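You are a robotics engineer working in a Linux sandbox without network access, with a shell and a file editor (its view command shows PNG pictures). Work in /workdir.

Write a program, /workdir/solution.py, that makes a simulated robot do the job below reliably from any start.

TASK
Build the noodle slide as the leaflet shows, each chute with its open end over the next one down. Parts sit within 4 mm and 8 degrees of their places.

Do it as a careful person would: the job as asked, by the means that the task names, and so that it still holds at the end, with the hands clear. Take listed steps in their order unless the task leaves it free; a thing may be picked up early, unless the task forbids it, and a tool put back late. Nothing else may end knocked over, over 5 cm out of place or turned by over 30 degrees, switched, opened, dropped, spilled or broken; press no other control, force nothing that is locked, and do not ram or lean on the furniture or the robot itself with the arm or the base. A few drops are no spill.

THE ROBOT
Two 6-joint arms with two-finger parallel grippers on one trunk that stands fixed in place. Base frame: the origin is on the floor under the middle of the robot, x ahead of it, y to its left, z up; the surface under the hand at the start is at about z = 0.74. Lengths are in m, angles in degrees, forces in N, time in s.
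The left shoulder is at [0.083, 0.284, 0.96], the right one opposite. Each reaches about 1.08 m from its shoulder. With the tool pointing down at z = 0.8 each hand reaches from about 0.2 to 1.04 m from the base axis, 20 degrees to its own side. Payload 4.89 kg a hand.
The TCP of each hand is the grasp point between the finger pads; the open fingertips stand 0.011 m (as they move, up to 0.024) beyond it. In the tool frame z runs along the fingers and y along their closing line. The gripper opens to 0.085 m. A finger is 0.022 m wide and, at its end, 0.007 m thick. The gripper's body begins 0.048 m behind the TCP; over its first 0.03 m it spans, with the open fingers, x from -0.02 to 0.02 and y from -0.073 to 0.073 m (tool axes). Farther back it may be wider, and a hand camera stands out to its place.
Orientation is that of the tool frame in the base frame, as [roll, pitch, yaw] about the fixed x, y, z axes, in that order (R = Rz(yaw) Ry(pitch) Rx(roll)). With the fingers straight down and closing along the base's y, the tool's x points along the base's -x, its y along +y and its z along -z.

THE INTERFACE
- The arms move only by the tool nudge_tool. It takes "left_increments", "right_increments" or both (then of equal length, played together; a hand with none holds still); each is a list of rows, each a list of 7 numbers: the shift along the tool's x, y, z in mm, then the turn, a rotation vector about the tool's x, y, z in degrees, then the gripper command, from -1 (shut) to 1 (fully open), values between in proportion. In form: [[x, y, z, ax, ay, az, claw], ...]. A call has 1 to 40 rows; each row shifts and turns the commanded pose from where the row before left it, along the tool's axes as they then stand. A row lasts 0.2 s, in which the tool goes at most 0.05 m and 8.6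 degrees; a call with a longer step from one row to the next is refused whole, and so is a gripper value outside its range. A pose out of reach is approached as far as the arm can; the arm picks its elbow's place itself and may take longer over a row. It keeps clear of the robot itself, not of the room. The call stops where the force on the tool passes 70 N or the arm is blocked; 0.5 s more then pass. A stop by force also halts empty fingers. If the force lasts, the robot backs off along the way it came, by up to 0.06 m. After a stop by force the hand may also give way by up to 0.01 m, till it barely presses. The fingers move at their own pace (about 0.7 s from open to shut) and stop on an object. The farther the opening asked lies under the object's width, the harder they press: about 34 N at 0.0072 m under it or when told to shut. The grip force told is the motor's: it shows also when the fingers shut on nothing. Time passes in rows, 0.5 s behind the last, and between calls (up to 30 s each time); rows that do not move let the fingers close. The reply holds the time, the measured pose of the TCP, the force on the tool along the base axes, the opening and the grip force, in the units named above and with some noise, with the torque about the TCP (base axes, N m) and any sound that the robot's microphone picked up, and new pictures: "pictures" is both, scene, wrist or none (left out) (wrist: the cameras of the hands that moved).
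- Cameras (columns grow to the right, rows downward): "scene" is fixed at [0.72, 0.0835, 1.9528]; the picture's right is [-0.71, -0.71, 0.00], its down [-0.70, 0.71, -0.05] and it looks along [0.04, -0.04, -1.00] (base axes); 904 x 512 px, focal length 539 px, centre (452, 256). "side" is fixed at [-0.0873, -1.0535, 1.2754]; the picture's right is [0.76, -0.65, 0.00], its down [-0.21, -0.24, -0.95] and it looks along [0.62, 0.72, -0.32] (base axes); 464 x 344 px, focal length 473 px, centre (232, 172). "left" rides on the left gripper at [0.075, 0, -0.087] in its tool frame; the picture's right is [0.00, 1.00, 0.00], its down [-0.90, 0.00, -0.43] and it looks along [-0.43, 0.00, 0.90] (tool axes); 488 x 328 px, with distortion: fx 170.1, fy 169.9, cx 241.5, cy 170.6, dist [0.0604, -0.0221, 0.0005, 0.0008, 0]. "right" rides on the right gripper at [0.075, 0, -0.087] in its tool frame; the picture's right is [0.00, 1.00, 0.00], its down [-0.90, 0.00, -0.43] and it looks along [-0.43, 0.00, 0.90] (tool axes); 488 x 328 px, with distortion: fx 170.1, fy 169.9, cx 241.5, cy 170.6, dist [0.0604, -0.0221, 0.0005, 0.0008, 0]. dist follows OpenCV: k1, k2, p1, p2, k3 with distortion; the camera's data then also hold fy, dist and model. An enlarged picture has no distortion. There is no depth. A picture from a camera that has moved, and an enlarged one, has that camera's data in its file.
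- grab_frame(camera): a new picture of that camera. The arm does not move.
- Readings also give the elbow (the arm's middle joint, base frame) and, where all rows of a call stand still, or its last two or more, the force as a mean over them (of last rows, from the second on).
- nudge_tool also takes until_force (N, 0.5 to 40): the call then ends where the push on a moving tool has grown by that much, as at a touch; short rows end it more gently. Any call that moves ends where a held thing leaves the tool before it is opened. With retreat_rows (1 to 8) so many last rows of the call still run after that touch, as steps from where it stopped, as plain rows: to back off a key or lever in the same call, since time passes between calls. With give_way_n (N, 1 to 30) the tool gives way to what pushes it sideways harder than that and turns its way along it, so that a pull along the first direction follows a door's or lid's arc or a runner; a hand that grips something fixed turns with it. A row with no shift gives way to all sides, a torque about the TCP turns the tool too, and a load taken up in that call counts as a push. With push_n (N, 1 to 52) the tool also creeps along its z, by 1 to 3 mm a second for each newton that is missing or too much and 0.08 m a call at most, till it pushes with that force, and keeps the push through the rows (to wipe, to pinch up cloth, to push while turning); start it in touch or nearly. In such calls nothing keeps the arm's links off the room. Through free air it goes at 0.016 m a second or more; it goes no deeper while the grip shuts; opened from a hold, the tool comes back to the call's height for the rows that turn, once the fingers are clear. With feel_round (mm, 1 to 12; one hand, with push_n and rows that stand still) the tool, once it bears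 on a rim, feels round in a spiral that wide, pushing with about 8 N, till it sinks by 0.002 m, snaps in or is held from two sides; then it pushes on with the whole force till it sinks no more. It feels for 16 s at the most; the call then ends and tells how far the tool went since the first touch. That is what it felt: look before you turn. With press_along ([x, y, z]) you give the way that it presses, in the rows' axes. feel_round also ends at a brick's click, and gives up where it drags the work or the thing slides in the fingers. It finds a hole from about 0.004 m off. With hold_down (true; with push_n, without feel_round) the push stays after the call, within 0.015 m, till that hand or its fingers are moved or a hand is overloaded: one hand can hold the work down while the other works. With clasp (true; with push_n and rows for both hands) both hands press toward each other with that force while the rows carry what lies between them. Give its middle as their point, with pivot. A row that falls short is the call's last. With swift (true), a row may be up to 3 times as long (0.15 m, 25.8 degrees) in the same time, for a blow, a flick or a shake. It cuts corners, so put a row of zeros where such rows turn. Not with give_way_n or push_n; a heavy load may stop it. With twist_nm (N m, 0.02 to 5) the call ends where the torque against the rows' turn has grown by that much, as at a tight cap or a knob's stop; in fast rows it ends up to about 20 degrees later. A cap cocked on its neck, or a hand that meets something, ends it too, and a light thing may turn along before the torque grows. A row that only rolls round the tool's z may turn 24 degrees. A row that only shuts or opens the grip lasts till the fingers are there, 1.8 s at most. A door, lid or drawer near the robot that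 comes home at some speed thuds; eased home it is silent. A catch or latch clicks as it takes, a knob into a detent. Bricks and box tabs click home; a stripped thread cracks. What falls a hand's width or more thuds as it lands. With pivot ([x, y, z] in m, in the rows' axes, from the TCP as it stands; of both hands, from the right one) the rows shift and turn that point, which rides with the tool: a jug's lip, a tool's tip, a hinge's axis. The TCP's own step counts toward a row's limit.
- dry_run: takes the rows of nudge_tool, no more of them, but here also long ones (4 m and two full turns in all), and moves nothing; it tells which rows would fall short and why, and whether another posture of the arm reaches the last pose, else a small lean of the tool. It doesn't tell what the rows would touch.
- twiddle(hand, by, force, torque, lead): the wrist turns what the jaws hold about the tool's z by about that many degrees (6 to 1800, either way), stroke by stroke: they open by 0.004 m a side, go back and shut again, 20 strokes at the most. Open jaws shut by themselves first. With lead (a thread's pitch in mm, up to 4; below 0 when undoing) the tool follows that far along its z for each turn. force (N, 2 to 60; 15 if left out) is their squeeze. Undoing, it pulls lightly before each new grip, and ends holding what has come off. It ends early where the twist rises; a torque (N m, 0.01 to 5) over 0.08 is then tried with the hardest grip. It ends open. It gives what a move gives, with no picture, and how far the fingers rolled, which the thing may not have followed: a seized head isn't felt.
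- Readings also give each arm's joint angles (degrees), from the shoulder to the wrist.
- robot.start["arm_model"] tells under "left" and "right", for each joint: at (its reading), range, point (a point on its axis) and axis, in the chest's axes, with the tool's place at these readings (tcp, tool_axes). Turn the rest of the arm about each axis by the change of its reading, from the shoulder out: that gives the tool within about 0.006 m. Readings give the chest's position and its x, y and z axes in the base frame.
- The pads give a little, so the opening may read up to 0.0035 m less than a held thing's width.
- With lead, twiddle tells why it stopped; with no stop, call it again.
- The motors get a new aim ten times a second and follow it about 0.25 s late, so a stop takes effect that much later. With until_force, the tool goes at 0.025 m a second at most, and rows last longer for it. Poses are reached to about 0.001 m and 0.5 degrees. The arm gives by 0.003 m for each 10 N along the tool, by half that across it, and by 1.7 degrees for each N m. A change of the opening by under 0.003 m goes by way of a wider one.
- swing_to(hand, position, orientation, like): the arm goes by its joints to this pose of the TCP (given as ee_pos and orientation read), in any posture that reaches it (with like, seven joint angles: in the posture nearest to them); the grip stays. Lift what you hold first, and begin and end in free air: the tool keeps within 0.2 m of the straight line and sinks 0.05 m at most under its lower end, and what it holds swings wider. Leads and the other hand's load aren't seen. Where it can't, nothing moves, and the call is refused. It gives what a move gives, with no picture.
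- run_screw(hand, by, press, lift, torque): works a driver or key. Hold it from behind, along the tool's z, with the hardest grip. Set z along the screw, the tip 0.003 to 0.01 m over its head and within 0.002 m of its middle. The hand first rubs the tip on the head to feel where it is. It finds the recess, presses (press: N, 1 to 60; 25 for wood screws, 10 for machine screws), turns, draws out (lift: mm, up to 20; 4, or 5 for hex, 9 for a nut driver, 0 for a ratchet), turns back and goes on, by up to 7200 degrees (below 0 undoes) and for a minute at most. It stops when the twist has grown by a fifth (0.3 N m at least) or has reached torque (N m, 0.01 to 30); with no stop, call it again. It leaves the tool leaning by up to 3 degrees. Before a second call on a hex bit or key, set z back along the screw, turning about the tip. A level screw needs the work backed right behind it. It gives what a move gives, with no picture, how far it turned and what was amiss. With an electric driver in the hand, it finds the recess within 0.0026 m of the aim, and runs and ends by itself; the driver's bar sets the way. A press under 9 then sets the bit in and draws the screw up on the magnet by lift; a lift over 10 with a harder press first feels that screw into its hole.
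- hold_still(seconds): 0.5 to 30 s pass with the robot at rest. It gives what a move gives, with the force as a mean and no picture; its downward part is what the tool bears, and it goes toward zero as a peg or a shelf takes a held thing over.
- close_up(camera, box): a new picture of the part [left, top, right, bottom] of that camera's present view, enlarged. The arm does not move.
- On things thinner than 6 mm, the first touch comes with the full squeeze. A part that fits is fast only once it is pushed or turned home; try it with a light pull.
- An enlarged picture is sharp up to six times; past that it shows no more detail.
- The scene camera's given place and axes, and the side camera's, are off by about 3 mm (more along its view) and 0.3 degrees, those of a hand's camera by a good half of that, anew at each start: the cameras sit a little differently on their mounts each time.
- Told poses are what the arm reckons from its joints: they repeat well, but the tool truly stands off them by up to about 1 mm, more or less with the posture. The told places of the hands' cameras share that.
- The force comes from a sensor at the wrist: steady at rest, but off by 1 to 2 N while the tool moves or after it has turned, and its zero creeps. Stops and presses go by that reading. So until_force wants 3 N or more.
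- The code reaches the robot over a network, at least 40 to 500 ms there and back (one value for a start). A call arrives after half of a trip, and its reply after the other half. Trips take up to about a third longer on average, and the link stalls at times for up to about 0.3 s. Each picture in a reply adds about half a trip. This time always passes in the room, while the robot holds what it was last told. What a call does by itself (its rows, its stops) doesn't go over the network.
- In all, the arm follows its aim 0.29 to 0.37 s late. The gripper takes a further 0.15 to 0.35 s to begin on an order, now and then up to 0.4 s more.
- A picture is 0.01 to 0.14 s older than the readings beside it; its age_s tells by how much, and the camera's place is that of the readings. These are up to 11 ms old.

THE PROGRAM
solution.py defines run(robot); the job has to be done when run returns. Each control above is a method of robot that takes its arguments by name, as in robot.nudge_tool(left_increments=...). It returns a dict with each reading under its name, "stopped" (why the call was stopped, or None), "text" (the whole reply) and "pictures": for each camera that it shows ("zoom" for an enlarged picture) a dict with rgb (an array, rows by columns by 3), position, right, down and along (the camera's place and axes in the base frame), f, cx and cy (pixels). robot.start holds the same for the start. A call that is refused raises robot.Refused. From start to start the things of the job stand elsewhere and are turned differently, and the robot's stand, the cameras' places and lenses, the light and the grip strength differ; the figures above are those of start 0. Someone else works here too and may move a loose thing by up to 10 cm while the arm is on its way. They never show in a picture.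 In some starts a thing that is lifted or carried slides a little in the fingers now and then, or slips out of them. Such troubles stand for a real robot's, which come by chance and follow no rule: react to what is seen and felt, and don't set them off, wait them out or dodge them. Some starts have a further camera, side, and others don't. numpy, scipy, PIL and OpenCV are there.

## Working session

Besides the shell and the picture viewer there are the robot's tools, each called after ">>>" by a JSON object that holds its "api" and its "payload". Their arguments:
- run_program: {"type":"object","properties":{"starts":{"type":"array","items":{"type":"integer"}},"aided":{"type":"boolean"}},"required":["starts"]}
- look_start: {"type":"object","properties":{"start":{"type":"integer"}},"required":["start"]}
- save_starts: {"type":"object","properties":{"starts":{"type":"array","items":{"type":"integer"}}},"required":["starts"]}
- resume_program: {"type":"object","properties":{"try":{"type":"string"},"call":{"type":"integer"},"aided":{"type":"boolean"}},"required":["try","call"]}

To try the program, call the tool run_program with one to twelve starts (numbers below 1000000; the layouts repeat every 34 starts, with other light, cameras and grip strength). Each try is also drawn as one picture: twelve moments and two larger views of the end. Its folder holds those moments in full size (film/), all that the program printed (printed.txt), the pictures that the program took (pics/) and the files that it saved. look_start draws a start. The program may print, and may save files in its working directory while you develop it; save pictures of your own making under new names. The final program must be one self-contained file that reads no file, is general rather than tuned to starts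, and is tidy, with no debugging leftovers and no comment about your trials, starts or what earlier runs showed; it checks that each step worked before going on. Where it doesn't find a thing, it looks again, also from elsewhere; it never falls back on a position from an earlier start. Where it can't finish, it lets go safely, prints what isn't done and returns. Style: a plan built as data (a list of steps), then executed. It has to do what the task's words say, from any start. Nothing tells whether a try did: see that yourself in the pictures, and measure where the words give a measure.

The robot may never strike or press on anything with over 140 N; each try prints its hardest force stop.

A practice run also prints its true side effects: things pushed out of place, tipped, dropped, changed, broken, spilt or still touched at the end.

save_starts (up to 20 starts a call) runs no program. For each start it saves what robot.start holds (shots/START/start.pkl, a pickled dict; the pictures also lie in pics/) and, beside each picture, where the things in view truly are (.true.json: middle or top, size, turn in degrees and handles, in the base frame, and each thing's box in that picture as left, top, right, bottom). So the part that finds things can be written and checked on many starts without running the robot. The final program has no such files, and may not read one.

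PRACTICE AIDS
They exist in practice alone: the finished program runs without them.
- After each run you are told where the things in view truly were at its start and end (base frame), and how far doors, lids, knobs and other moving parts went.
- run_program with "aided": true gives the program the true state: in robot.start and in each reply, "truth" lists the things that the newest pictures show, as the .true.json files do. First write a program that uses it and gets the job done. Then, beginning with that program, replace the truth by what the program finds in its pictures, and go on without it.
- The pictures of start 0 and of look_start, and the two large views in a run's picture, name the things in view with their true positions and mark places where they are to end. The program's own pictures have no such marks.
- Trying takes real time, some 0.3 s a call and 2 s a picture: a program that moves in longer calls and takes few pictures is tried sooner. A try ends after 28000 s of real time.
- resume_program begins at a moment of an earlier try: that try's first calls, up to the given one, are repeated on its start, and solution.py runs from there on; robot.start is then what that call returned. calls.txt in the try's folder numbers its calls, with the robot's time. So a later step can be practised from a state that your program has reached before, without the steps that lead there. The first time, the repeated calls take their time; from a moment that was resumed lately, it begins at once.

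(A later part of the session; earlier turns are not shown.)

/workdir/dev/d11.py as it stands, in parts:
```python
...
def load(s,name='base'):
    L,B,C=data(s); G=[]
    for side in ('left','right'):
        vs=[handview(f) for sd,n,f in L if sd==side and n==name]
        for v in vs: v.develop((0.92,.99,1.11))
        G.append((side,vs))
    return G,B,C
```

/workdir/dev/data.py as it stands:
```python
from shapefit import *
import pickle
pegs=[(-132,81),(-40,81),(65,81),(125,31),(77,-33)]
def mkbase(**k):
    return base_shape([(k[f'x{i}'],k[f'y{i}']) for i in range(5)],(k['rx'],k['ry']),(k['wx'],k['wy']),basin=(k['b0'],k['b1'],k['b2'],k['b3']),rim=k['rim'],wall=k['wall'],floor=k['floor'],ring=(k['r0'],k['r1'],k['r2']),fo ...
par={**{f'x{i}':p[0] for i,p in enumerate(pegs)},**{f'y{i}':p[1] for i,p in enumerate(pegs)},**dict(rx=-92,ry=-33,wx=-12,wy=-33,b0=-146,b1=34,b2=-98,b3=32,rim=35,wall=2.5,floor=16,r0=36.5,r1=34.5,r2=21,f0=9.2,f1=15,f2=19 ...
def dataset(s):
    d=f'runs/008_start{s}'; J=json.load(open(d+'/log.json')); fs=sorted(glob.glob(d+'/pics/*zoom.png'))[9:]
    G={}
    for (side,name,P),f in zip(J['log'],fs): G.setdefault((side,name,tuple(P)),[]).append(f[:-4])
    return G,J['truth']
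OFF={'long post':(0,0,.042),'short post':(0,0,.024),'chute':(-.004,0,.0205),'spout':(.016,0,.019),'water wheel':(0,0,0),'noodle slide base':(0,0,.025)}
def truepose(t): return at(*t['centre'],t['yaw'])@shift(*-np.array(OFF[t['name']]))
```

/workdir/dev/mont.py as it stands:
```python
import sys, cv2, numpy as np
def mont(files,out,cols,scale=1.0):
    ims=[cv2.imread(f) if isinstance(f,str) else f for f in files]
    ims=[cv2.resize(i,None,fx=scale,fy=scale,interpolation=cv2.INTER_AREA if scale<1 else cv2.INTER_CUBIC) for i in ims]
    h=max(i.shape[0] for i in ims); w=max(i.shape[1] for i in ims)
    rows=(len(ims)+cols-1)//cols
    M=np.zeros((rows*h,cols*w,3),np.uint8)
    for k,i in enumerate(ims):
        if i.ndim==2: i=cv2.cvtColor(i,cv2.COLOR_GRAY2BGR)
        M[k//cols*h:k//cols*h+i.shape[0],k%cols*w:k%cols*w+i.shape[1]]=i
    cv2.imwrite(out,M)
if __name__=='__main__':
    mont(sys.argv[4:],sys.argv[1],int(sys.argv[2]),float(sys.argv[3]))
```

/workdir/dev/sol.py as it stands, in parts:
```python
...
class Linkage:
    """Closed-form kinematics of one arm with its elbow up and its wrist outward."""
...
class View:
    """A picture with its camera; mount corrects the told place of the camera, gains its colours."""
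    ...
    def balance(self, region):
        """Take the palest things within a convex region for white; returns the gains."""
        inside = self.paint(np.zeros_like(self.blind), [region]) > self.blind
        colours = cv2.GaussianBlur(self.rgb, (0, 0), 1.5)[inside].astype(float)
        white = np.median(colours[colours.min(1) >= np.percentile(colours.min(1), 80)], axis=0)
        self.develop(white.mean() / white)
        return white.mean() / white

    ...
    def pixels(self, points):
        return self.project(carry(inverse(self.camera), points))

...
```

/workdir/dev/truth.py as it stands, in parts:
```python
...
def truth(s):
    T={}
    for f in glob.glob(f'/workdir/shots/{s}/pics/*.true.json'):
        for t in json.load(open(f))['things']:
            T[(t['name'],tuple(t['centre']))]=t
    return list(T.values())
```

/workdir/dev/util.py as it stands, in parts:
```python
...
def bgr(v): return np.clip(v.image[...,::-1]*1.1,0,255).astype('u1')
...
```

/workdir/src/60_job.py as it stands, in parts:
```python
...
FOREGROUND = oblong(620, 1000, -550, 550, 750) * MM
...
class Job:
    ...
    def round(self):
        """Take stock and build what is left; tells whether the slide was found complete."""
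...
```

```bash
cd /workdir && cat src/30_fit.py src/32_fit.py; cat dev/debug.py dev/util.py dev/show.py dev/sub.py
```

```text
# ---------------------------------------------------------------- pictures

NEAREST = 15 * MM

COLOUR_RANGES = [  # label, hue in degrees, saturation, value
    (WHITE, (0, 361), (0.0, 0.17), (0, 999)),
    (DARK, (0, 361), (0.0, 0.3), (0, 85)),
    (WOOD, (24, 45), (0.2, 1.1), (40, 999)),
    (PALE, (45, 85), (0.13, 1.1), (40, 999)),
    (YELLOW, (37, 54), (0.45, 1.1), (40, 999)),
    (YELLOW, (35, 54), (0.5, 1.1), (40, 999)),
    (YELLOW, (33.5, 54), (0.57, 1.1), (40, 999)),
    (GREEN, (85, 160), (0.17, 1.1), (12, 999)),
    (BLUE, (170, 235), (0.17, 1.1), (50, 999)),
    (BROWN, (12, 26), (0.35, 1.1), (10, 150)),
    (RED, (0, 12), (0.4, 1.1), (50, 999)),
    (RED, (345, 361), (0.4, 1.1), (50, 999))]

LIKENESS = np.eye(10)  # how well a label (column) bears out an expected colour (row)
for expected, seen, worth in ((GREEN, PALE, 0.5), (PALE, GREEN, 0.4), (PALE, WHITE, 0.3), (PALE, YELLOW, 0.5),
                              (YELLOW, PALE, 0.5), (YELLOW, WOOD, 0.3), (BROWN, DARK, 0.5), (BROWN, RED, 0.4),
                              (BROWN, OTHER, 0.5), (RED, BROWN, 0.5), (DARK, WHITE, 0.6), (WHITE, DARK, 0.6),
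                              (BLUE, WHITE, 0.3), (BLUE, OTHER, 0.5)):
    LIKENESS[expected, seen] = worth


def label_colours(image):
    hsv = cv2.cvtColor(image, cv2.COLOR_RGB2HSV)
    labels = np.full(image.shape[:2], OTHER, np.uint8)
    for label, *ranges in COLOUR_RANGES:
        labels[cv2.inRange(hsv, *zip(*[map(float, r) for r in ranges])) > 0] = label
    return labels


def stitch(whole, tiles, zoom):
    """One enlarged picture from a plain one and close-ups of it."""
    out = dict(whole, f=whole['f'] * zoom, cx=whole['cx'] * zoom, cy=whole['cy'] * zoom,
               rgb=cv2.resize(whole['rgb'], None, fx=zoom, fy=zoom, interpolation=cv2.INTER_CUBIC))
    size = out['rgb'].shape[1::-1]
    for tile in tiles:
        scale = out['f'] / tile['f']
        warp = np.array([[scale, 0, out['cx'] - 0.5 - scale * (tile['cx'] - 0.5)],
                         [0, scale, out['cy'] - 0.5 - scale * (tile['cy'] - 0.5)]])
        covered = cv2.warpAffine(np.full(tile['rgb'].shape[:2], 255, np.uint8), warp, size) == 255
        sharp = cv2.warpAffine(tile['rgb'], warp, size)[covered]
        out['rgb'][covered] = np.clip(sharp * np.float32(out['rgb'][covered].mean(0) / sharp.mean(0)), 0, 255)
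    return out


class View:
    """A picture with its camera; mount corrects the told place of the camera, gains its colours."""

    def __init__(self, picture, mount=np.eye(4), gains=(1.0, 1.0, 1.0)):
        self.told = np.eye(4)
        self.told[:3] = np.array([picture[k] for k in ('right', 'down', 'along', 'position')]).T
        self.told[:3, :3] = Rotation.from_matrix(self.told[:3, :3]).as_matrix()
        self.mount = mount
        self.f, self.centre = picture['f'], np.array([picture['cx'], picture['cy']]) - 0.5
        self.rgb = np.ascontiguousarray(picture['rgb'])
        self.size = np.array(self.rgb.shape[1::-1])
        self.blind = np.zeros(self.rgb.shape[:2], np.uint8)
        self.develop(gains)

    def develop(self, gains):
        smooth = cv2.GaussianBlur(self.rgb.astype(np.float32), (0, 0), 0.8) * np.float32(gains)
        self.image = smooth * np.float32(180 / np.percentile(smooth[::4, ::4].max(2), 85))
        self.labels = label_colours(cv2.GaussianBlur(self.image, (0, 0), 1.0))

    def balance(self, region):
        """Take the palest things within a convex region for white; returns the gains."""
        inside = self.paint(np.zeros_like(self.blind), [region]) > self.blind
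        colours = cv2.GaussianBlur(self.rgb, (0, 0), 1.5)[inside].astype(float)
        white = np.median(colours[colours.min(1) >= np.percentile(colours.min(1), 80)], axis=0)
        self.develop(white.mean() / white)
        return white.mean() / white

    @property
    def camera(self):
        return self.told @ self.mount

    def project(self, points):
        """Pixels of points given in the camera's frame."""
        return self.f * points[..., :2] / np.maximum(points[..., 2:], 1e-4) + self.centre

    def pixels(self, points):
        return self.project(carry(inverse(self.camera), points))

    def point(self, pixel, height):
        """Where the ray through a pixel passes that height."""
        ray = self.camera[:3, :3] @ np.r_[(np.asarray(pixel) - self.centre) / self.f, 1]
        return self.camera[:3, 3] + ray * (height - self.camera[2, 3]) / min(ray[2], -0.05)

    def density(self, point):
        """Pixels per millimetre at a point."""
        return self.f * MM / max(carry(inverse(self.camera), point)[2], 0.03)

    def lookup(self, image, pixels, outside):
        index = np.rint(np.clip(pixels, -1, self.size)).astype(int)
        inside = ((index >= 0) & (index < self.size)).all(-1)
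        index = index * inside[..., None]
        return np.where(inside, image[index[..., 1], index[..., 0]], outside)

    def paint(self, mask, hulls, pose=np.eye(4), value=1, corner=(0, 0), scale=1.0):
        """Fill the outlines of convex bodies into a mask, which may be a scaled part of the picture."""
        placing = inverse(self.camera) @ pose
        for hull in hulls:
            local = carry(placing, hull)
            ahead = local[:, 2] > NEAREST
            if ahead.any() and not ahead.all():
                a, b = local[ahead, None], local[~ahead]
                cuts = a + (b - a) * (a[..., 2:] - NEAREST) / (a[..., 2:] - b[..., 2:])
                local = np.r_[local[ahead], cuts.reshape(-1, 3)]
            if ahead.any():
                outline = cv2.convexHull(np.float32((self.project(local) - corner) * scale))
                cv2.fillConvexPoly(mask, np.rint(outline * 4).astype(np.int32), int(value), shift=2)
        return mask


# ---------------------------------------------------------------- fitting a shape to a picture's edges

def hidden(points, faces):
    """Which points lie behind any of the triangles, all given in the camera's frame."""
    if not len(faces) or not len(points):
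        return np.zeros(len(points), bool)
    flat, corners = points[:, :2] / points[:, 2:], faces[..., :2] / np.maximum(faces[..., 2:], 1e-4)
    faces = faces[(corners.max(1) >= flat.min(0)).all(1) & (corners.min(1) <= flat.max(0)).all(1)]
    faces = faces[np.linalg.det(faces) < -1e-12]
    nearer = points * (1 - 0.5 * MM / np.linalg.norm(points, axis=1, keepdims=True))
    weights = (nearer @ np.linalg.inv(faces).transpose(1, 2, 0).reshape(3, -1)).reshape(len(points), 3, -1)
    return ((weights.min(1) > 0) & (weights.sum(1) > 1)).any(1)


class Outline:
    """Points along the edges of a shape that a view shows, in the shape's frame.

    screens are the triangles of other things that may stand before it."""

    def __init__(self, shape, pose, view, screens=(), most=450):
        local = inverse(view.camera) @ pose
        eye = inverse(local)[:3, 3]
        facing = np.einsum('nkj,nj->nk', shape.normals[shape.sides], eye - shape.edges[:, 0]) > 0
        ends = carry(local, shape.edges)
        pixels = view.project(ends)
        shown = (facing[:, 0] != facing[:, 1]) | (shape.creased & facing[:, 0])
        shown &= (ends[..., 2] > 0.02).all(1) & ((pixels > -20) & (pixels < view.size + 20)).all(2).any(1)
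        lengths = np.linalg.norm(pixels[:, 1] - pixels[:, 0], axis=1) * shown
        total = np.cumsum(lengths)
        self.spacing = max(3.0, total[-1] / most)
        marks = np.arange(self.spacing / 2, total[-1], self.spacing)
        edge = np.searchsorted(total, marks)
        share = 1 - (total[edge] - marks) / lengths[edge]
        points = shape.edges[edge, 0] + share[:, None] * (shape.edges[edge, 1] - shape.edges[edge, 0])
        seen = carry(local, points)
        faces = [carry(local, shape.faces)] + [carry(inverse(view.camera), f) for f in screens]
        keep = (view.lookup(view.blind, view.project(seen), 1) == 0) & ~hidden(seen, np.concatenate(faces))
        edge, self.points, self.share = edge[keep], points[keep], share[keep]
        self.pixels, self.density = view.project(seen[keep]), view.f * MM / seen[keep, 2]
        along = unit(pixels[edge, 1] - pixels[edge, 0])
        first = facing[edge, 0]
        self.normals = np.c_[-along[:, 1], along[:, 0]] * np.where(first, 1, -1)[:, None]
        self.colours = shape.colours[shape.sides[edge, np.where(first, 0, 1)]]
        self.border = facing[edge, 0] != facing[edge, 1]
        self.edge = edge


def find_edges(view, outline, reach):
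    """Offset along each outward normal to the likeliest edge, its strength, and how its colour agrees."""
    reach = np.reshape(reach, (-1, 1))
    steps = np.arange(-reach.max() - 3, reach.max() + 4, dtype=float)
    normals = outline.normals[:, None]
    line = outline.pixels[:, None] + steps[:, None] * normals
    sideways = normals[..., ::-1] * (1, -1)
    profile = sum(cv2.remap(view.image, (line + s * sideways).astype(np.float32), None, cv2.INTER_LINEAR,
                            borderMode=cv2.BORDER_REPLICATE) for s in (-2, 0, 2)) / 3
    change = profile[:, 2:] - profile[:, :-2]
    grey = change.mean(2)
    strength = np.sqrt(grey ** 2 + 2 * ((change - grey[..., None]) ** 2).sum(2))
    strength *= 100 / (40 + profile[:, 1:-1].max(2))
    left, middle, right = strength[:, 1:-3], strength[:, 2:-2], strength[:, 3:-1]
    own = LIKENESS[outline.colours[:, None], view.lookup(view.labels, line, OTHER)]
    inside, beyond = np.maximum(own[:, :-6], own[:, 1:-5]), own[:, 6:]
    free = view.lookup(view.blind, line, 1) == 0
    worth = np.sqrt(middle) * (0.25 + inside) * (1 + outline.border[:, None] * np.maximum(inside - beyond, 0))
    worth *= (middle >= left) & (middle > right) & free[:, 1:-5] & free[:, 5:-1]
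    worth *= np.exp(-0.7 * (steps[3:-3] / reach) ** 2) * (np.abs(steps[3:-3]) <= reach)
    rows, best = np.arange(len(line)), worth.argmax(1)
    a, b, c = left[rows, best], middle[rows, best], right[rows, best]
    offsets = steps[3:-3][best] + np.clip(0.5 * (a - c) / np.minimum(a - 2 * b + c, -1e-6), -0.5, 0.5)
    return offsets, np.clip((b - 2) / 6, 0, 1) * (worth[rows, best] > 0), inside[rows, best]


def agreement(shape, pose, views, screens=()):
    """The share of a shape's edges that the views bear out, in place and in colour."""
    marks = []
    for view in views:
        outline = Outline(shape, pose, view, screens)
        if len(outline.points):
            slack = np.maximum(1.2, 0.5 * outline.density)
            offsets, strength, colour = find_edges(view, outline, np.ceil(slack) + 1)
            marks.append(strength * np.exp(-0.5 * (offsets / slack) ** 2) * np.minimum(0.2 + colour, 1))
    return np.concatenate(marks).sum() / (10 + sum(map(len, marks))) if marks else 0.0


def fit(shape, pose, views, loose, frame=None, screens=(), reach=5.0, prior=None, mount_loose=None):
    """Move a shape until its edges lie on those in the views, looking reach millimetres far.

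    loose says how far it may stray from prior, along the axes of frame. With mount_loose
    the mount of the views' camera is fitted too."""
    prior = pose if prior is None else prior
    frame = shift(*carry(prior, shape.middle)) if frame is None else frame
    twist = np.r_[to_twist(inverse(frame) @ pose @ inverse(prior) @ frame), to_twist(views[0].mount)]
    count = 6 if mount_loose is None else 12
    stiffness = np.diag(np.r_[loose, loose if mount_loose is None else mount_loose][:count] ** -2.0)
    for share in (1, 0.6, 0.35, 0.2, 0.1, 0):
        found = []
        for view in views:
            outline = Outline(shape, pose, view, screens)
            if len(outline.points):
                density = outline.density
                span = np.maximum(2, np.rint(max(share * reach, 0.6) * density))
                offsets, strength, _ = find_edges(view, outline, span)
                trust = strength * np.minimum(1, outline.spacing / density / 8) / (0.25 + (0.15 * density) ** 2)
                found.append((view, outline, outline.pixels + offsets[:, None] * outline.normals, trust, span))
        for narrowing in (1, 2, 3, 3):
            normal, right = stiffness.copy(), -stiffness @ twist[:count]
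            for view, outline, targets, trust, span in found:
                points = carry(pose, outline.points)
                seen = carry(inverse(view.camera), points)
                errors = ((targets - view.project(seen)) * outline.normals).sum(1)
                slope = np.c_[outline.normals, -(outline.normals * seen[:, :2]).sum(1) / seen[:, 2]]
                slope *= view.f / seen[:, 2:]
                pull = slope @ view.camera[:3, :3].T @ frame[:3, :3]
                lever = carry(inverse(frame), points) - twist[:3]
                rows = np.c_[pull, np.cross(lever, pull), -slope, -np.cross(seen, slope)][:, :count]
                weights = trust / (1 + (errors / np.maximum(span / narrowing, 1.0)) ** 2) ** 2
                normal += rows.T @ (rows * weights[:, None])
                right += rows.T @ (errors * weights)
            twist[:count] += np.linalg.solve(normal, right)
            pose = frame @ from_twist(twist[:6]) @ inverse(frame) @ prior
            if mount_loose is not None:
                for view in views:
                    view.mount = from_twist(twist[6:])
    return pose


# ======== development logging (not part of the final program)
import time as _time, traceback as _tb, pickle as _pickle
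_S = {'t': 0, 'n': 0, 'truth': {}, 'force': {}}
def _d(P): return '(%.1f %.1f %.1f y%.1f t%.1f)' % (*(P[:3, 3] * 1000), math.degrees(math.atan2(P[1, 0], P[0, 0])), tilt_of(P))
def _tw(T):
    t = to_twist(T); return '[%.1f %.1f %.1f | %.1f %.1f %.1f]' % (*(t[:3] * 1000), *np.degrees(t[3:]))
_LOG = []; _LOOKS = []
def _log(*a):
    line = ' '.join(['%4d %5.0f' % (_S['n'], _S['t']), *map(str, a)]); _LOG.append(line)
    if a[0] in ('END',): print(line[:150])
    open('log.txt', 'a').write(line + '\n')
class _Robot:
    def __init__(s, r): s._r = r; s.start = r.start; s.Refused = r.Refused
    def __getattr__(s, name):
        f = getattr(s._r, name)
        def g(**k):
            _S['n'] += 1
            r = f(**k); _S['t'] = r.get('time_s', _S['t'])
            for side in ('left', 'right'):
                if side + '_contact_force' in r: _S['force'][side] = r[side + '_contact_force']
            if r.get('truth'): _S['truth'] = r['truth']
            if r.get('stopped') and 'as much as was asked' not in r['stopped']: _log('   stopped:', r['stopped'])
            if 'sound' in r.get('text', '') or 'heard' in r.get('text', ''): _log('   text:', [l for l in r['text'].split('\n') if 'sound' in l or 'heard' in l])
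            return r
        return g
def _true(thing):
    c = [t for t in _S['truth'] or [] if t['name'].endswith(thing.kind.name)]
    if not c: return ''
    t = min(c, key=lambda t: np.linalg.norm(thing.middle - t['centre'])); P = thing.pose
    dy = (math.degrees(math.atan2(P[1, 0], P[0, 0])) - t['yaw'] + 180) % 360 - 180
    if thing.kind.height: dy = (dy + 45) % 90 - 45
    return 'ERR %s y%.1f t%.1f/%d' % (np.round((thing.middle - t['centre']) * 1000, 1), dy, tilt_of(P), t['tilt'])
def _wrap(cls, name, after):
    f = getattr(cls, name)
    def g(self, *a, **k):
        _S['q'] = []; t = _time.process_time(); r = f(self, *a, **k); after(self, r, _time.process_time() - t, *a); return r
    setattr(cls, name, g)
_refine = refine
def refine(*a, **k):
    r = _refine(*a, **k); _S.setdefault('q', []).append(round(float(r[0]), 2)); _S['lastq'] = _S.get('lastq', [])[-3:] + [r]; return r
_wrap(Job, 'survey', lambda s, r, t: _log('survey %.0fs' % t, 'base', _d(s.base.pose), 'leaflet', s.leaflet and _d(s.leaflet.pose), 'missing', [k.name for k in KINDS if s.missing(k)], 'built', len(s.built), 'odd', [(p.kind.name, _d(p.pose)) for p in s.loose if tilt_of(p.pose) > 3]))
_wrap(Job, 'calibrate', lambda s, r, t: _log('mounts', *[_tw(a.mount) for a in s.arms], _tw(s.scene_mount), [a.gains.round(2) for a in s.arms]))
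_wrap(Job, 'choose', lambda s, r, t, *a: _log('  choose %.1fs' % t, r and (r.arm.side, r.part.kind.name, _d(r.part.pose), 'w%d c%.1f slant %.0f' % (r.grip.width * 1000, r.grip.cost, 180 - tilt_of(r.part.pose @ r.grip.pose)), r.stage is not None and _d(r.stage))))
_wrap(Job, 'inspect', lambda s, r, t, arm, p: _log('  inspect', r and len(r), _S['q'], _d(p.pose), _true(p)))
_wrap(Job, 'take', lambda s, r, t, arm, p, g, v: _log('  took w%.1f' % (arm.width * 1000), _tw(p.local @ g.pose)))
_wrap(Job, 'check_hold', lambda s, r, t, arm: _log('  hold', _S['q'][:2], len(_S['q']) > 2 and max(_S['q']), 'w%.1f' % (arm.width * 1000), _tw(arm.load.local @ arm.grip.pose), 'loose', _tw(inverse(arm.pose) @ _S['lastq'][-1][1] @ arm.grip.pose), _true(arm.load)))
_wrap(Job, 'measure_seat', lambda s, r, t, arm, st: _log('  seat', _S['q'], 'base', _d(s.base.pose), r is not None and _tw(inverse(s.base.pose) @ r @ turn(Z_AXIS, -st.facing))))
_wrap(Job, 'lower', lambda s, r, t, arm, goal, d: _log('  lower short %.1f' % (r * 1000), 'off', _tw(inverse(goal) @ arm.load.pose), 'F', _S['force'][arm.side]))
_wrap(Job, 'confirm', lambda s, r, t, arm, st, p: _log('BUILT', st.number, st.kind.name, st.site, _S['q'], _tw(inverse(s.place_of(st)) @ _S['lastq'][-1][1]), _true(p)))
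_wrap(Job, 'audit', lambda s, r, t: _log('audit', _S['q'], len(s.built)))
_wrap(Job, 'put_away', lambda s, r, t, arm: _log('put away'))
_wrap(Job, 'set_down', lambda s, r, t, arm, st: _log('  set down', _d(st)))
_init = Setback.__init__
def _setback(self, *a):
    _init(self, *a); _log('SETBACK', *a, _S.get('q', [])[:4], _S.get('lastq') and _d(_S['lastq'][-1][1]))
Setback.__init__ = _setback
_run = run
def run(robot):
    t = _time.process_time()
    try: _run(_Robot(robot))
    except Exception: _LOG.append(_tb.format_exc()); print(_tb.format_exc()[-500:])
    _log('END', 'cpu %.0f' % (_time.process_time() - t), 'built', len(_S['job'].built))
    open('log.txt', 'w').write('\n'.join(_LOG) + '\n'); _pickle.dump(_LOOKS, open('looks.pkl', 'wb'))
import sys as _sys
_jinit = Job.__init__
def _ji(self, r): _jinit(self, r); _S['job'] = self
Job.__init__ = _ji
_look = Arm.look
def _lk(self, *a, **k):
    v = _look(self, *a, **k); j = _S['job']; f = _sys._getframe(1)
    role = lambda t: 'held' if t.carrier in j.arms else 'loose' if t in j.loose else 'fixed'
    _LOOKS.append(dict(n=_S['n'], by=f.f_code.co_name, side=self.side, width=self.width, mount=self.mount, gains=self.gains, pose=self.pose,
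                       truth=_S['truth'], past=k.get('past_load'), things=[(t.kind.name, t.pose, role(t)) for t in [j.base, j.leaflet, *j.loose, *j.built.values()] if t]))
    return v
Arm.look = _lk
import sys,json,glob,importlib,os
sys.path.insert(0,'/workdir/dev')
import numpy as np, cv2
from mont import mont
from truth import truth
src=''.join(open(f).read() for f in sorted(glob.glob('/workdir/src/*.py')))
open('/workdir/dev/sol.py','w').write(src)
import sol
from sol import *
def loadpic(f):
    if not f.startswith('/') and not f.startswith(('runs','shots')):
        r,n=f.split('/'); f=glob.glob(f'/workdir/runs/{int(r):03d}_*/pics/{int(n):03d}_*.png')[0][:-4]
    p=json.load(open(f+'.json')); p['rgb']=cv2.imread(f+'.png')[...,::-1].copy(); return p
def draw(view,items,scale=2,screens=(),crop=None):
    im=cv2.resize(np.clip(view.image[...,::-1]*1.1,0,255).astype('u1'),None,fx=scale,fy=scale,interpolation=cv2.INTER_CUBIC)
    allp=[]
    for shape,pose in items:
        o=Outline(shape,pose,view,screens,most=700)
        px=view.pixels(carry(pose,o.points)); allp.append(px)
        for p in px: cv2.circle(im,tuple(np.rint((p+.5)*scale-.5).astype(int).tolist()),1 if scale>=2 else 0,(255,0,255),-1)
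    if crop:
        px=np.concatenate(allp)
        if len(px):
            c=(px.min(0)+px.max(0))/2*scale; h=max((px.max(0)-px.min(0)).max()*scale/2+15,30)
            im=cv2.resize(cv2.getRectSubPix(im,(int(2*h),int(2*h)),tuple(map(float,c))),(crop,crop),interpolation=cv2.INTER_AREA)
        else: im=np.zeros((crop,crop,3),'u1')
    return im
def at(x,y,z,yaw=0): return shift(x,y,z)@turn(Z_AXIS,yaw)
def desc(P): return '%.1f %.1f %.1f yaw %.1f tilt %.1f'%(*(P[:3,3]*1000),math.degrees(math.atan2(P[1,0],P[0,0])),tilt_of(P))
MOUNT=np.eye(4); MOUNT[:3]=np.array([[0,1,0],[-.9023,0,-.4311],[-.4311,0,.9023],[.075,0,-.087]]).T
def handview(n,w=0.085,mount=np.eye(4)):
    v=View(loadpic(n),mount); v.tool=v.told@inverse(MOUNT); v.w=w
    v.paint(v.blind,Gripper.at(w).hulls[:-1],v.tool); v.blind=cv2.dilate(v.blind,np.ones((3,3),'u1'),iterations=int(v.f*0.003/0.1))
    return v
PAL=np.array([(0,0,0),(0,160,0),(150,230,200),(0,230,255),(0,0,255),(20,50,110),(255,120,0),(70,70,70),(230,230,230),(150,120,170)],'u1')
REGION=np.array([(x,y,0.75) for x in (.62,1.0) for y in (-.55,.55)])
def scene(d,n=4):
    w=loadpic(f'{d}/pics/{n:03d}_scene'); tiles=[loadpic(f'{d}/pics/{k:03d}_zoom') for k in range(n+1,n+10)]
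    v=View(stitch(w,tiles,3)); v.balance(REGION); return v
def topdown(v,img,res=1.0,x=(1.2,.57),y=(.7,-.75)):
    X,Y=np.meshgrid(np.arange(*x,-res*MM),np.arange(*y,-res*MM),indexing='ij')
    return cv2.remap(img,v.pixels(np.stack([X,Y,0*X+.75],-1)).astype('f4'),None,cv2.INTER_NEAREST)
def bgr(v): return np.clip(v.image[...,::-1]*1.1,0,255).astype('u1')
def rundir(r,s=None): return glob.glob(f'/workdir/runs/{int(r):03d}_start{"*" if s is None else s}')[0]
def zooms(d):
    calls=[int(l.split()[0]) for l in open(d+'/calls.txt') if 'close_up' in l]
    fs=sorted(glob.glob(d+'/pics/*_zoom.png'),key=lambda f:int(os.path.basename(f).split('_')[0]))
    return dict(zip(calls[::-1],[f[:-4] for f in fs][::-1]))
import pickle
KN={k.name:k for k in KINDS+[BASE,LEAFLET]}
def looks(r,s):
    d=rundir(r,s); Z=zooms(d); L={l['n']:l for l in pickle.load(open(d+'/looks.pkl','rb'))}
    for n,l in L.items(): l['file']=Z.get(n)
    return L
def replay(l):
    v=View(loadpic(l['file']),l['mount'],l['gains']); v.paint(v.blind,Gripper.at(l['width']).hulls[:-1],l['pose'])
    T=[]
    for name,P,role in l['things']:
        t=Thing(KN[name],P); t.role=role; T.append(t)
        if role=='held' and l['past']: v.paint(v.blind,t.shape.hulls,P)
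    v.blind=cv2.dilate(v.blind,np.ones((3,3)),iterations=round(v.f/60)); return v,T
def overlay(l,scale=1.3):
    v,T=replay(l); im=draw(v,[(t.shape,t.pose) for t in T if t.kind is not LEAFLET],scale,faces_of(T))
    cv2.putText(im,'%d %s %s'%(l['n'],l['by'],l['side']),(4,16),0,.55,(255,255,255),2); return im
from util import *
ims=[]
for a in sys.argv[1:]:
    r,s,ns=a.split('/'); L=looks(r,s)
    for n in ns.split(','):
        lo,hi=map(int,(n.split('-')*2)[:2]); ims+=[overlay(L[k],1.2) for k in sorted(L) if lo<=k<=hi]
mont(ims,'dev/o.png',min(3,len(ims)),1)
def sub(p,*pairs):
    s=open('/workdir/'+p).read()
    for a,b in pairs:
        assert s.count(a)==1,(p,a,s.count(a))
        s=s.replace(a,b)
    open('/workdir/'+p,'w').write(s)
def cut(p,a,b,new):
    s=open('/workdir/'+p).read(); assert s.count(a)==1,(p,a,s.count(a)); i=s.index(a); j=len(s) if b is None else s.index(b,i)
    open('/workdir/'+p,'w').write(s[:i]+new+s[j:])
```

```bash
cd /workdir && ls runs | tail -12; ls shots | head -40; cat runs/013_start15/log.txt | cut -c1-260 | head -30; ls runs/013_start15; python3 dev/show.py 13/0/386-392,416-418; grep -n "SETBACK" -B4 runs/013_start0/log.txt | cut -c1-240 | head -60
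```

```text
011_start0
011_start5
012_start0
012_start1
012_start3
012_start7
013_start0
013_start15
013_start16
013_start3
013_start7
013_start9
0
1
10
11
12
13
14
15
16
17
18
19
2
3
4
5
6
7
8
9
  48    70 mounts [-1.0 -0.2 -0.8 | -0.1 0.0 -0.0] [-1.1 -0.0 1.6 | 0.0 0.0 0.1] [0.9 -1.0 2.9 | -0.2 0.1 0.0] [array([0.93, 0.98, 1.11]), array([0.97, 0.97, 1.07])]
  48    70 survey 11s base (885.6 -150.9 740.0 y-91.5 t0.0) leaflet None missing [] built 0 odd []
  48    70   choose 0.1s ('right', 'water wheel', '(956.4 -540.1 763.9 y-90.2 t0.1)', 'w44 c0.5 slant 15', '(810.0 -620.0 762.0 y-90.0 t0.0)')
  50    86   inspect 1 [0.68, 0.68] (955.6 -538.8 768.3 y-90.1 t0.2) ERR [ 0.6  1.2 -0.7] y-0.1 t0.2/11
  50    86   choose 0.1s ('right', 'water wheel', '(955.6 -538.8 768.3 y-90.1 t0.2)', 'w44 c0.5 slant 15', '(810.0 -620.0 762.0 y135.0 t0.0)')
  57   101   took w43.5 [-0.4 0.0 0.0 | -0.2 0.0 0.2]
  59   108   hold [0.75, 0.75] False w43.5 [-0.1 0.3 0.4 | -0.3 -0.2 -0.1] loose [-0.1 0.1 0.4 | -0.9 -0.2 0.0] ERR [-0.9  0.6  0.1] y0.2 t0.3/11
  63   116   lower short -0.6 off [-0.2 0.5 -0.6 | -0.1 -0.2 -0.3] F [-0.4, 0.1, 0.2]
  66   121   set down (810.0 -620.0 762.0 y135.0 t0.0)
  66   121   choose 0.1s ('right', 'water wheel', '(810.0 -620.0 762.0 y135.0 t0.0)', 'w48 c0.0 slant 0', False)
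  68   126   inspect 1 [0.75, 0.75] (809.5 -619.6 760.4 y-45.7 t0.0) ERR [ 0.5  0.4 -1.6] y179.3 t0.0/9
  68   126   choose 0.0s ('right', 'water wheel', '(809.5 -619.6 760.4 y-45.7 t0.0)', 'w48 c0.0 slant 0', False)
  75   140   took w48.0 [0.2 0.0 -0.2 | 0.3 0.2 -0.1]
  77   146   seat [0.81, 0.81] base (885.5 -151.0 740.1 y-91.4 t0.0) [-12.1 -31.6 42.0 | 0.0 0.0 0.0]
  78   146   hold [0.71, 0.68] False w48.0 [-0.3 0.4 -0.1 | 0.6 0.2 -0.0] loose [-0.1 0.4 -0.1 | 0.5 -1.4 -0.1] ERR [-0.5  0.2 -0.8] y179.8 t0.6/9
  83   160   lower short 0.2 off [0.8 0.8 0.2 | 0.3 0.1 -0.1] F [0.2, -0.1, -0.1]
  87   165 BUILT 2 water wheel forks [0.7] [0.3 0.2 -0.4 | -0.1 0.1 -0.2] ERR [-0.8  0.9  0.1] y179.6 t0.0/11
  87   165   choose 0.0s ('left', 'cup', '(752.5 361.4 741.7 y2.8 t0.1)', 'w6 c0.0 slant 8', False)
  90   178   inspect 1 [0.77, 0.77] (751.2 361.1 739.9 y2.2 t0.0) 
  90   178   choose 0.0s ('left', 'cup', '(751.2 361.1 739.9 y2.2 t0.0)', 'w6 c0.0 slant 8', False)
  97   191   took w4.8 [0.6 0.0 0.6 | 0.2 -0.2 -0.2]
  99   198   seat [0.68, 0.68] base (884.9 -151.4 740.1 y-91.3 t0.0) [-89.9 -34.8 15.7 | 0.0 0.0 0.0]
 100   198   hold [0.41, 0.72] False w4.8 [0.8 0.4 -0.1 | 5.0 -0.3 0.9] loose [0.8 0.4 -0.1 | 5.0 -0.3 0.9] 
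 105   208   lower short -0.5 off [0.1 0.9 -0.5 | -0.1 -0.3 0.3] F [-0.4, -0.2, 0.1]
 109   214 BUILT 2 cup ring [0.72] [-0.7 0.1 -0.6 | -0.1 -0.1 0.1] 
 109   214   choose 0.1s ('right', 'long post', '(704.3 -165.2 742.0 y6.0 t0.2)', 'w26 c0.0 slant 30', False)
 112   228   inspect 1 [0.77, 0.78] (704.5 -165.1 740.0 y40.3 t0.1) ERR [-0.5  0.9  0. ] y1.3 t0.1/0
 112   228   choose 0.0s ('right', 'long post', '(704.5 -165.1 740.0 y40.3 t0.1)', 'w26 c0.0 slant 30', False)
 119   242   took w25.6 [-0.6 0.0 -0.1 | 0.1 0.1 0.4]
 122   249   seat [0.89, 0.89] base (885.4 -150.5 739.9 y-91.5 t0.0) [-132.1 80.2 14.0 | 0.0 0.0 -0.0]
calls.txt
film
film.png
log.txt
looks.pkl
pics
printed.txt
solution.py
124- 379   679   choose 0.0s ('right', 'chute', '(775.2 -320.4 744.4 y-90.0 t0.1)', 'w7 c4.0 slant 25', False)
125- 386   691   took w4.0 [-0.1 0.0 -0.8 | 0.5 0.2 0.2]
126- 389   697   seat [0.56, 0.56, 0.81] base (878.2 -62.4 740.2 y-89.6 t0.0) [-40.3 80.4 158.0 | -0.0 0.0 0.4]
127- 390   697   hold [0.42, 0.69] False w4.0 [-0.6 3.3 -4.8 | 9.5 2.1 -0.7] loose [-0.6 3.3 -4.8 | 9.5 2.1 -0.7] ERR [-2.4 -0.5  2. ] y-0.9 t9.7/15
128: 390   697 SETBACK the chute cannot be put in place as it is held [0.42, 0.69] (975.0 -22.5 935.1 y-89.9 t9.7)
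--
134- 407   732   choose 0.0s ('right', 'chute', '(734.5 -3.1 740.9 y-89.3 t0.1)', 'w7 c4.0 slant 25', False)
135- 414   744   took w3.6 [0.0 0.0 -0.8 | -0.0 0.2 0.1]
136- 417   750   seat [0.56, 0.57, 0.83] base (877.8 -62.6 740.2 y-89.6 t0.0) [-40.4 80.5 158.0 | -0.0 0.0 0.4]
137- 418   750   hold [0.36, 0.68] False w3.6 [-0.1 4.0 -4.1 | 11.6 1.1 -0.9] loose [-0.1 4.0 -4.1 | 11.6 1.1 -0.9] ERR [-3.3 -0.4  2. ] y-0.0 t11.9/18
138: 418   750 SETBACK the chute cannot be put in place as it is held [0.36, 0.68] (976.0 -21.1 936.3 y-89.0 t11.9)
--
144- 435   781   choose 0.0s ('right', 'chute', '(732.2 -144.5 741.2 y-90.3 t0.1)', 'w7 c4.0 slant 25', False)
145- 442   793   took w3.6 [-0.5 0.0 0.1 | 0.1 0.2 0.1]
146- 445   800   seat [0.56, 0.58, 0.81] base (877.9 -62.3 740.2 y-89.6 t0.0) [-40.2 80.5 158.0 | -0.0 0.0 0.4]
147- 446   800   hold [0.35, 0.66] False w3.6 [-1.4 3.2 -6.1 | 9.2 3.3 -0.5] loose [-1.4 3.2 -6.1 | 9.2 3.3 -0.5] ERR [-4.5 -1.   2.6] y-1.5 t9.6/17
148: 446   800 SETBACK the chute cannot be put in place as it is held [0.35, 0.66] (974.7 -22.4 935.8 y-90.5 t9.6)
--
154- 463   833   choose 0.0s ('right', 'chute', '(733.1 -4.6 740.8 y-89.5 t0.2)', 'w7 c4.0 slant 25', False)
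155- 470   846   took w3.6 [-0.7 0.0 -0.2 | -0.1 0.2 -0.2]
156- 473   852   seat [0.54, 0.53, 0.82] base (877.9 -62.5 740.3 y-89.7 t0.0) [-40.1 80.5 158.0 | 0.0 0.0 0.4]
157- 474   852   hold [0.35, 0.69] False w3.6 [-1.2 3.4 -8.6 | 8.2 2.5 -0.9] loose [-1.2 3.4 -8.6 | 8.2 2.5 -0.9] ERR [-6.3 -1.4  4.6] y-0.1 t8.3/17
158: 474   852 SETBACK the chute cannot be put in place as it is held [0.35, 0.69] (972.5 -21.6 937.6 y-90.1 t8.3)
```

View /workdir/dev/o.png

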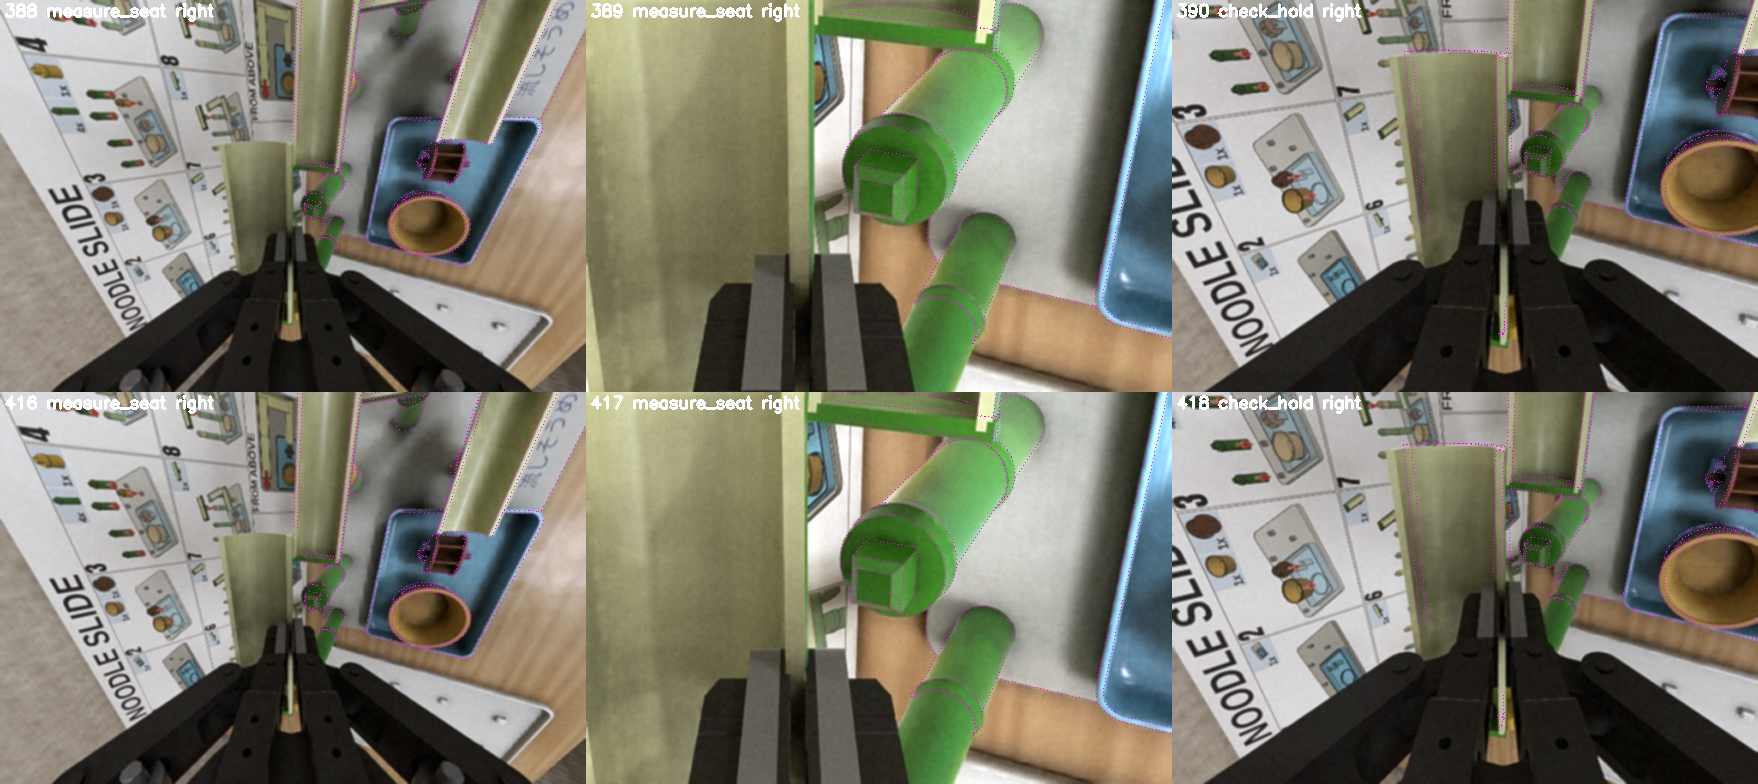

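```bash
cd /workdir && cat dev/truth.py dev/plan_test.py; cat > dev/t.py <<'E'
from util import *
st=pickle.load(open('shots/0/start.pkl','rb'))
L=Linkage(st,'right'); print(L.root,L.upper,L.fore,L.link,L.offset,L.length,L.limits)
for s in range(20):
    T=truth(s)
    print(s,[(t['name'][:9],np.round(np.array(t['centre'][:2])*1000).astype(int).tolist(),round(t['yaw'])) for t in T if any(k in t['name'] for k in('base','leaf','tray','wheel'))])
E
python3 dev/t.py
```

```text
import json,glob
def truth(s):
    T={}
    for f in glob.glob(f'/workdir/shots/{s}/pics/*.true.json'):
        for t in json.load(open(f))['things']:
            T[(t['name'],tuple(t['centre']))]=t
    return list(T.values())
from data import *
import time,pickle,types
KN={'long post':LONG_POST,'short post':SHORT_POST,'chute':CHUTE,'spout':SPOUT,'water wheel':WHEEL,'noodle slide base':BASE}
STEPS=[(WHEEL,'forks',0),(CUP,'ring',0)]+[(LONG_POST,p,0) for p in PEGS[:4]]+[(SHORT_POST,PEGS[4],0),(LONG_POST,PEGS[0],0),(SHORT_POST,PEGS[0],0),(LONG_POST,PEGS[1],0),(SHORT_POST,PEGS[2],0),(CHUTE,PEGS[4],180),(CHUTE,PEGS[3],-90),(CHUTE,PEGS[2],0),(CHUTE,PEGS[1],0),(SPOUT,PEGS[0],0)]
B=np.array([(0.56,-0.75),(1.4,0.8)])
def world(s):
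    st=pickle.load(open(f'shots/{s}/start.pkl','rb')); robot=types.SimpleNamespace(start=st)
    v=View(st['pictures']['scene']); v.balance(REGION)
    things=[]
    for t in truth(s):
        k=KN[t['name']]; P=at(*t['centre'],t['yaw'])@turn(Y_AXIS,-t['tilt'] if k is CHUTE else 0)@shift(*-k.shape.middle); things.append(Thing(k,P))
    l=find_large(v,LEAFLET,B)
    if l is None: print('no leaflet'); l=at(1.03,[t for t in things if t.kind is BASE][0].pose[1,3],TABLE)
    things.append(Thing(LEAFLET,l))
    F=find_parts(v,[CUP],B,v.paint(np.zeros_like(v.blind),LEAFLET.shape.hulls,l),lambda p:TABLE+.002)
    if F: things.append(Thing(CUP,max(F,key=lambda f:f[0])[2]))
    return robot,things,v
def why(C,part,goals,things):
    k=part.kind; O=Obstacles([t for t in things if t is not part]); print(k.name,desc(part.pose),'->',desc(goals[0]))
    for label,poses in (('take',[part.pose]),('give',goals[:4])):
      for arm in C.arms:
        R=collections.Counter(); n=0
        for P in poses:
            c=awkwardness(arm,P@k.grip_poses,k.depth+.015)
            for i in np.nonzero(np.isfinite(c))[0]:
                g=k.grips[i]; T=P@g.pose
                if not suits(k,g): R['self']+=1; continue
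                if has_room(arm,O,k,P,g): R['OK']+=1; continue
                q=arm.linkage.solve(T)[0]; G=Gripper.at(g.opening); d=G.distances(carry(inverse(T),O.points))
                if d.min()<.003: R['body%d'%(d.argmin()//2)]+=1
                elif carry(T,G.corners)[:,2].min()<LOW+.001: R['floor']+=1
                elif O.clearance(arm,q,g.opening,floor=TABLE)<.003: R['link']+=1
                else: R['back']+=1
        print('   ',label,arm.side,dict(R))
if __name__=='__main__':
  for s in map(int,sys.argv[1:]):
    robot,things,v=world(s); arms=[Arm(robot,x) for x in ('left','right')]
    base=[t for t in things if t.kind is BASE][0]; loose=[t for t in things if t.kind.grips]; h={k:0 for k in SITES}; out=[]; t0=time.time()
    spots=[(x,y,TABLE) for x in np.arange(.63,1,.03) for y in np.arange(-.5,.5,.03) if (v.lookup(v.labels,v.pixels(circle(22,740,x*1000,y*1000)*MM),0)==WOOD).all()]
    for kind,site,yaw in STEPS:
        goals=base.pose@shift(*np.array(SITES[site])*MM)@shift(0,0,h[site])@turn(Z_AXIS,yaw)@kind.twins; h[site]+=kind.height
        parts=[p for p in loose if p.kind is kind]; txt=kind.name[:2]+':'
        if not parts: out.append(txt+'none'); continue
        for it in range(3):
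            for a in arms: a.pose=a.rest
            C=Chooser(arms,arms,lambda p:Obstacles([t for t in things if t is not p]),[])
            c=C.direct(parts,goals)
            if c is None:
                for p in parts:
                    c=C.relayed(p,goals,spots)
                    if c: break
            if c is None:
                txt+='FAIL'
                if os.environ.get('WHY'): why(C,parts[0],goals,things)
                break
            T=c.part.pose@c.grip.pose; txt+='%s%d/w%d/c%.0f'%(c.arm.side[0],180-tilt_of(T),c.grip.width*1000,c.grip.cost)
            if c.stage is None: break
            c.part.pose=c.stage; txt+='>RELAY>'; parts=[c.part]
        p=c.part if c else parts[0]; p.pose=goals[0]; loose.remove(p); out.append(txt)
    print(s,'%.0fs'%(time.time()-t0),' '.join(out),flush=True)
[ 0.06   -0.42    0.9602] 0.42499151537767865 0.3920415022741782 0.09992742 0.13404591999999999 0.24202115 [[-166.  166.]
 [ -91.  108.]
 [  12.  160.]
 [ -62.  269.]
 [  25.  155.]
 [-171.  171.]]
0 [('noodle sl', [879, -62], -89), ('water whe', [905, -440], -90)]
1 [('noodle sl', [872, -82], 95), ('water whe', [905, -490], -90)]
2 [('noodle sl', [855, 52], -85), ('water whe', [905, -340], -90)]
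3 [('noodle sl', [836, 68], -91), ('water whe', [905, -340], -90)]
4 [('noodle sl', [833, -52], -90), ('water whe', [905, -440], -90)]
5 [('noodle sl', [850, 50], -88), ('water whe', [905, -340], -90)]
6 [('noodle sl', [876, -53], -91), ('water whe', [905, -440], -90)]
7 [('noodle sl', [830, 2], -88), ('water whe', [905, -390], -90)]
8 [('noodle sl', [850, -97], -89), ('water whe', [905, -490], -90)]
9 [('noodle sl', [852, -98], -92), ('water whe', [905, -490], -90)]
10 [('noodle sl', [834, -151], -90), ('water whe', [905, -540], -90)]
11 [('noodle sl', [847, 7], -87), ('water whe', [905, -390], -90)]
12 [('noodle sl', [858, -52], -90), ('water whe', [905, -428], -89)]
13 [('noodle sl', [817, 45], 180), ('water whe', [905, -340], -90)]
14 [('noodle sl', [853, 58], -92), ('water whe', [886, -357], -102)]
15 [('noodle sl', [886, -151], -91), ('water whe', [955, -540], -90)]
16 [('noodle sl', [808, -106], -2), ('water whe', [905, -440], -90)]
17 [('noodle sl', [833, -33], -91), ('water whe', [905, -440], -90)]
18 [('noodle sl', [835, -45], -90), ('water whe', [905, -440], -90)]
19 [('noodle sl', [800, 106], 179), ('water whe', [905, -340], -90)]
```

```bash
cd /workdir && cat > dev/t.py <<'E'
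from util import *
ims=[]
for s in range(20):
    st=pickle.load(open(f'shots/{s}/start.pkl','rb'))
    v=View(st['pictures']['scene']); v.balance(FOREGROUND)
    X,Y=np.meshgrid(np.arange(1.25,.52,-.004),np.arange(.8,-.8,-.004),indexing='ij')
    im=cv2.remap(bgr(v),v.pixels(np.stack([X,Y,0*X+.75],-1)).astype('f4'),None,cv2.INTER_LINEAR)
    cv2.putText(im,str(s),(4,16),0,.55,(255,255,255),2); ims.append(im)
    L=Linkage(st,'right'); print(s,L.root.round(3),end='; ')
mont(ims,'dev/o.png',4,1)
E
python3 dev/t.py
```

```text
0 [ 0.06 -0.42  0.96]; 1 [ 0.06 -0.42  0.96]; 2 [ 0.06 -0.42  0.96]; 3 [ 0.06 -0.42  0.96]; 4 [ 0.06 -0.42  0.96]; 5 [ 0.06 -0.42  0.96]; 6 [ 0.06 -0.42  0.96]; 7 [ 0.06 -0.42  0.96]; 8 [ 0.06 -0.42  0.96]; 9 [ 0.06 -0.42  0.96]; 10 [ 0.06 -0.42  0.96]; 11 [ 0.06 -0.42  0.96]; 12 [ 0.06 -0.42  0.96]; 13 [ 0.06 -0.42  0.96]; 14 [ 0.06 -0.42  0.96]; 15 [ 0.06 -0.42  0.96]; 16 [ 0.06 -0.42  0.96]; 17 [ 0.06 -0.42  0.96]; 18 [ 0.06 -0.42  0.96]; 19 [ 0.06 -0.42  0.96]; 
```

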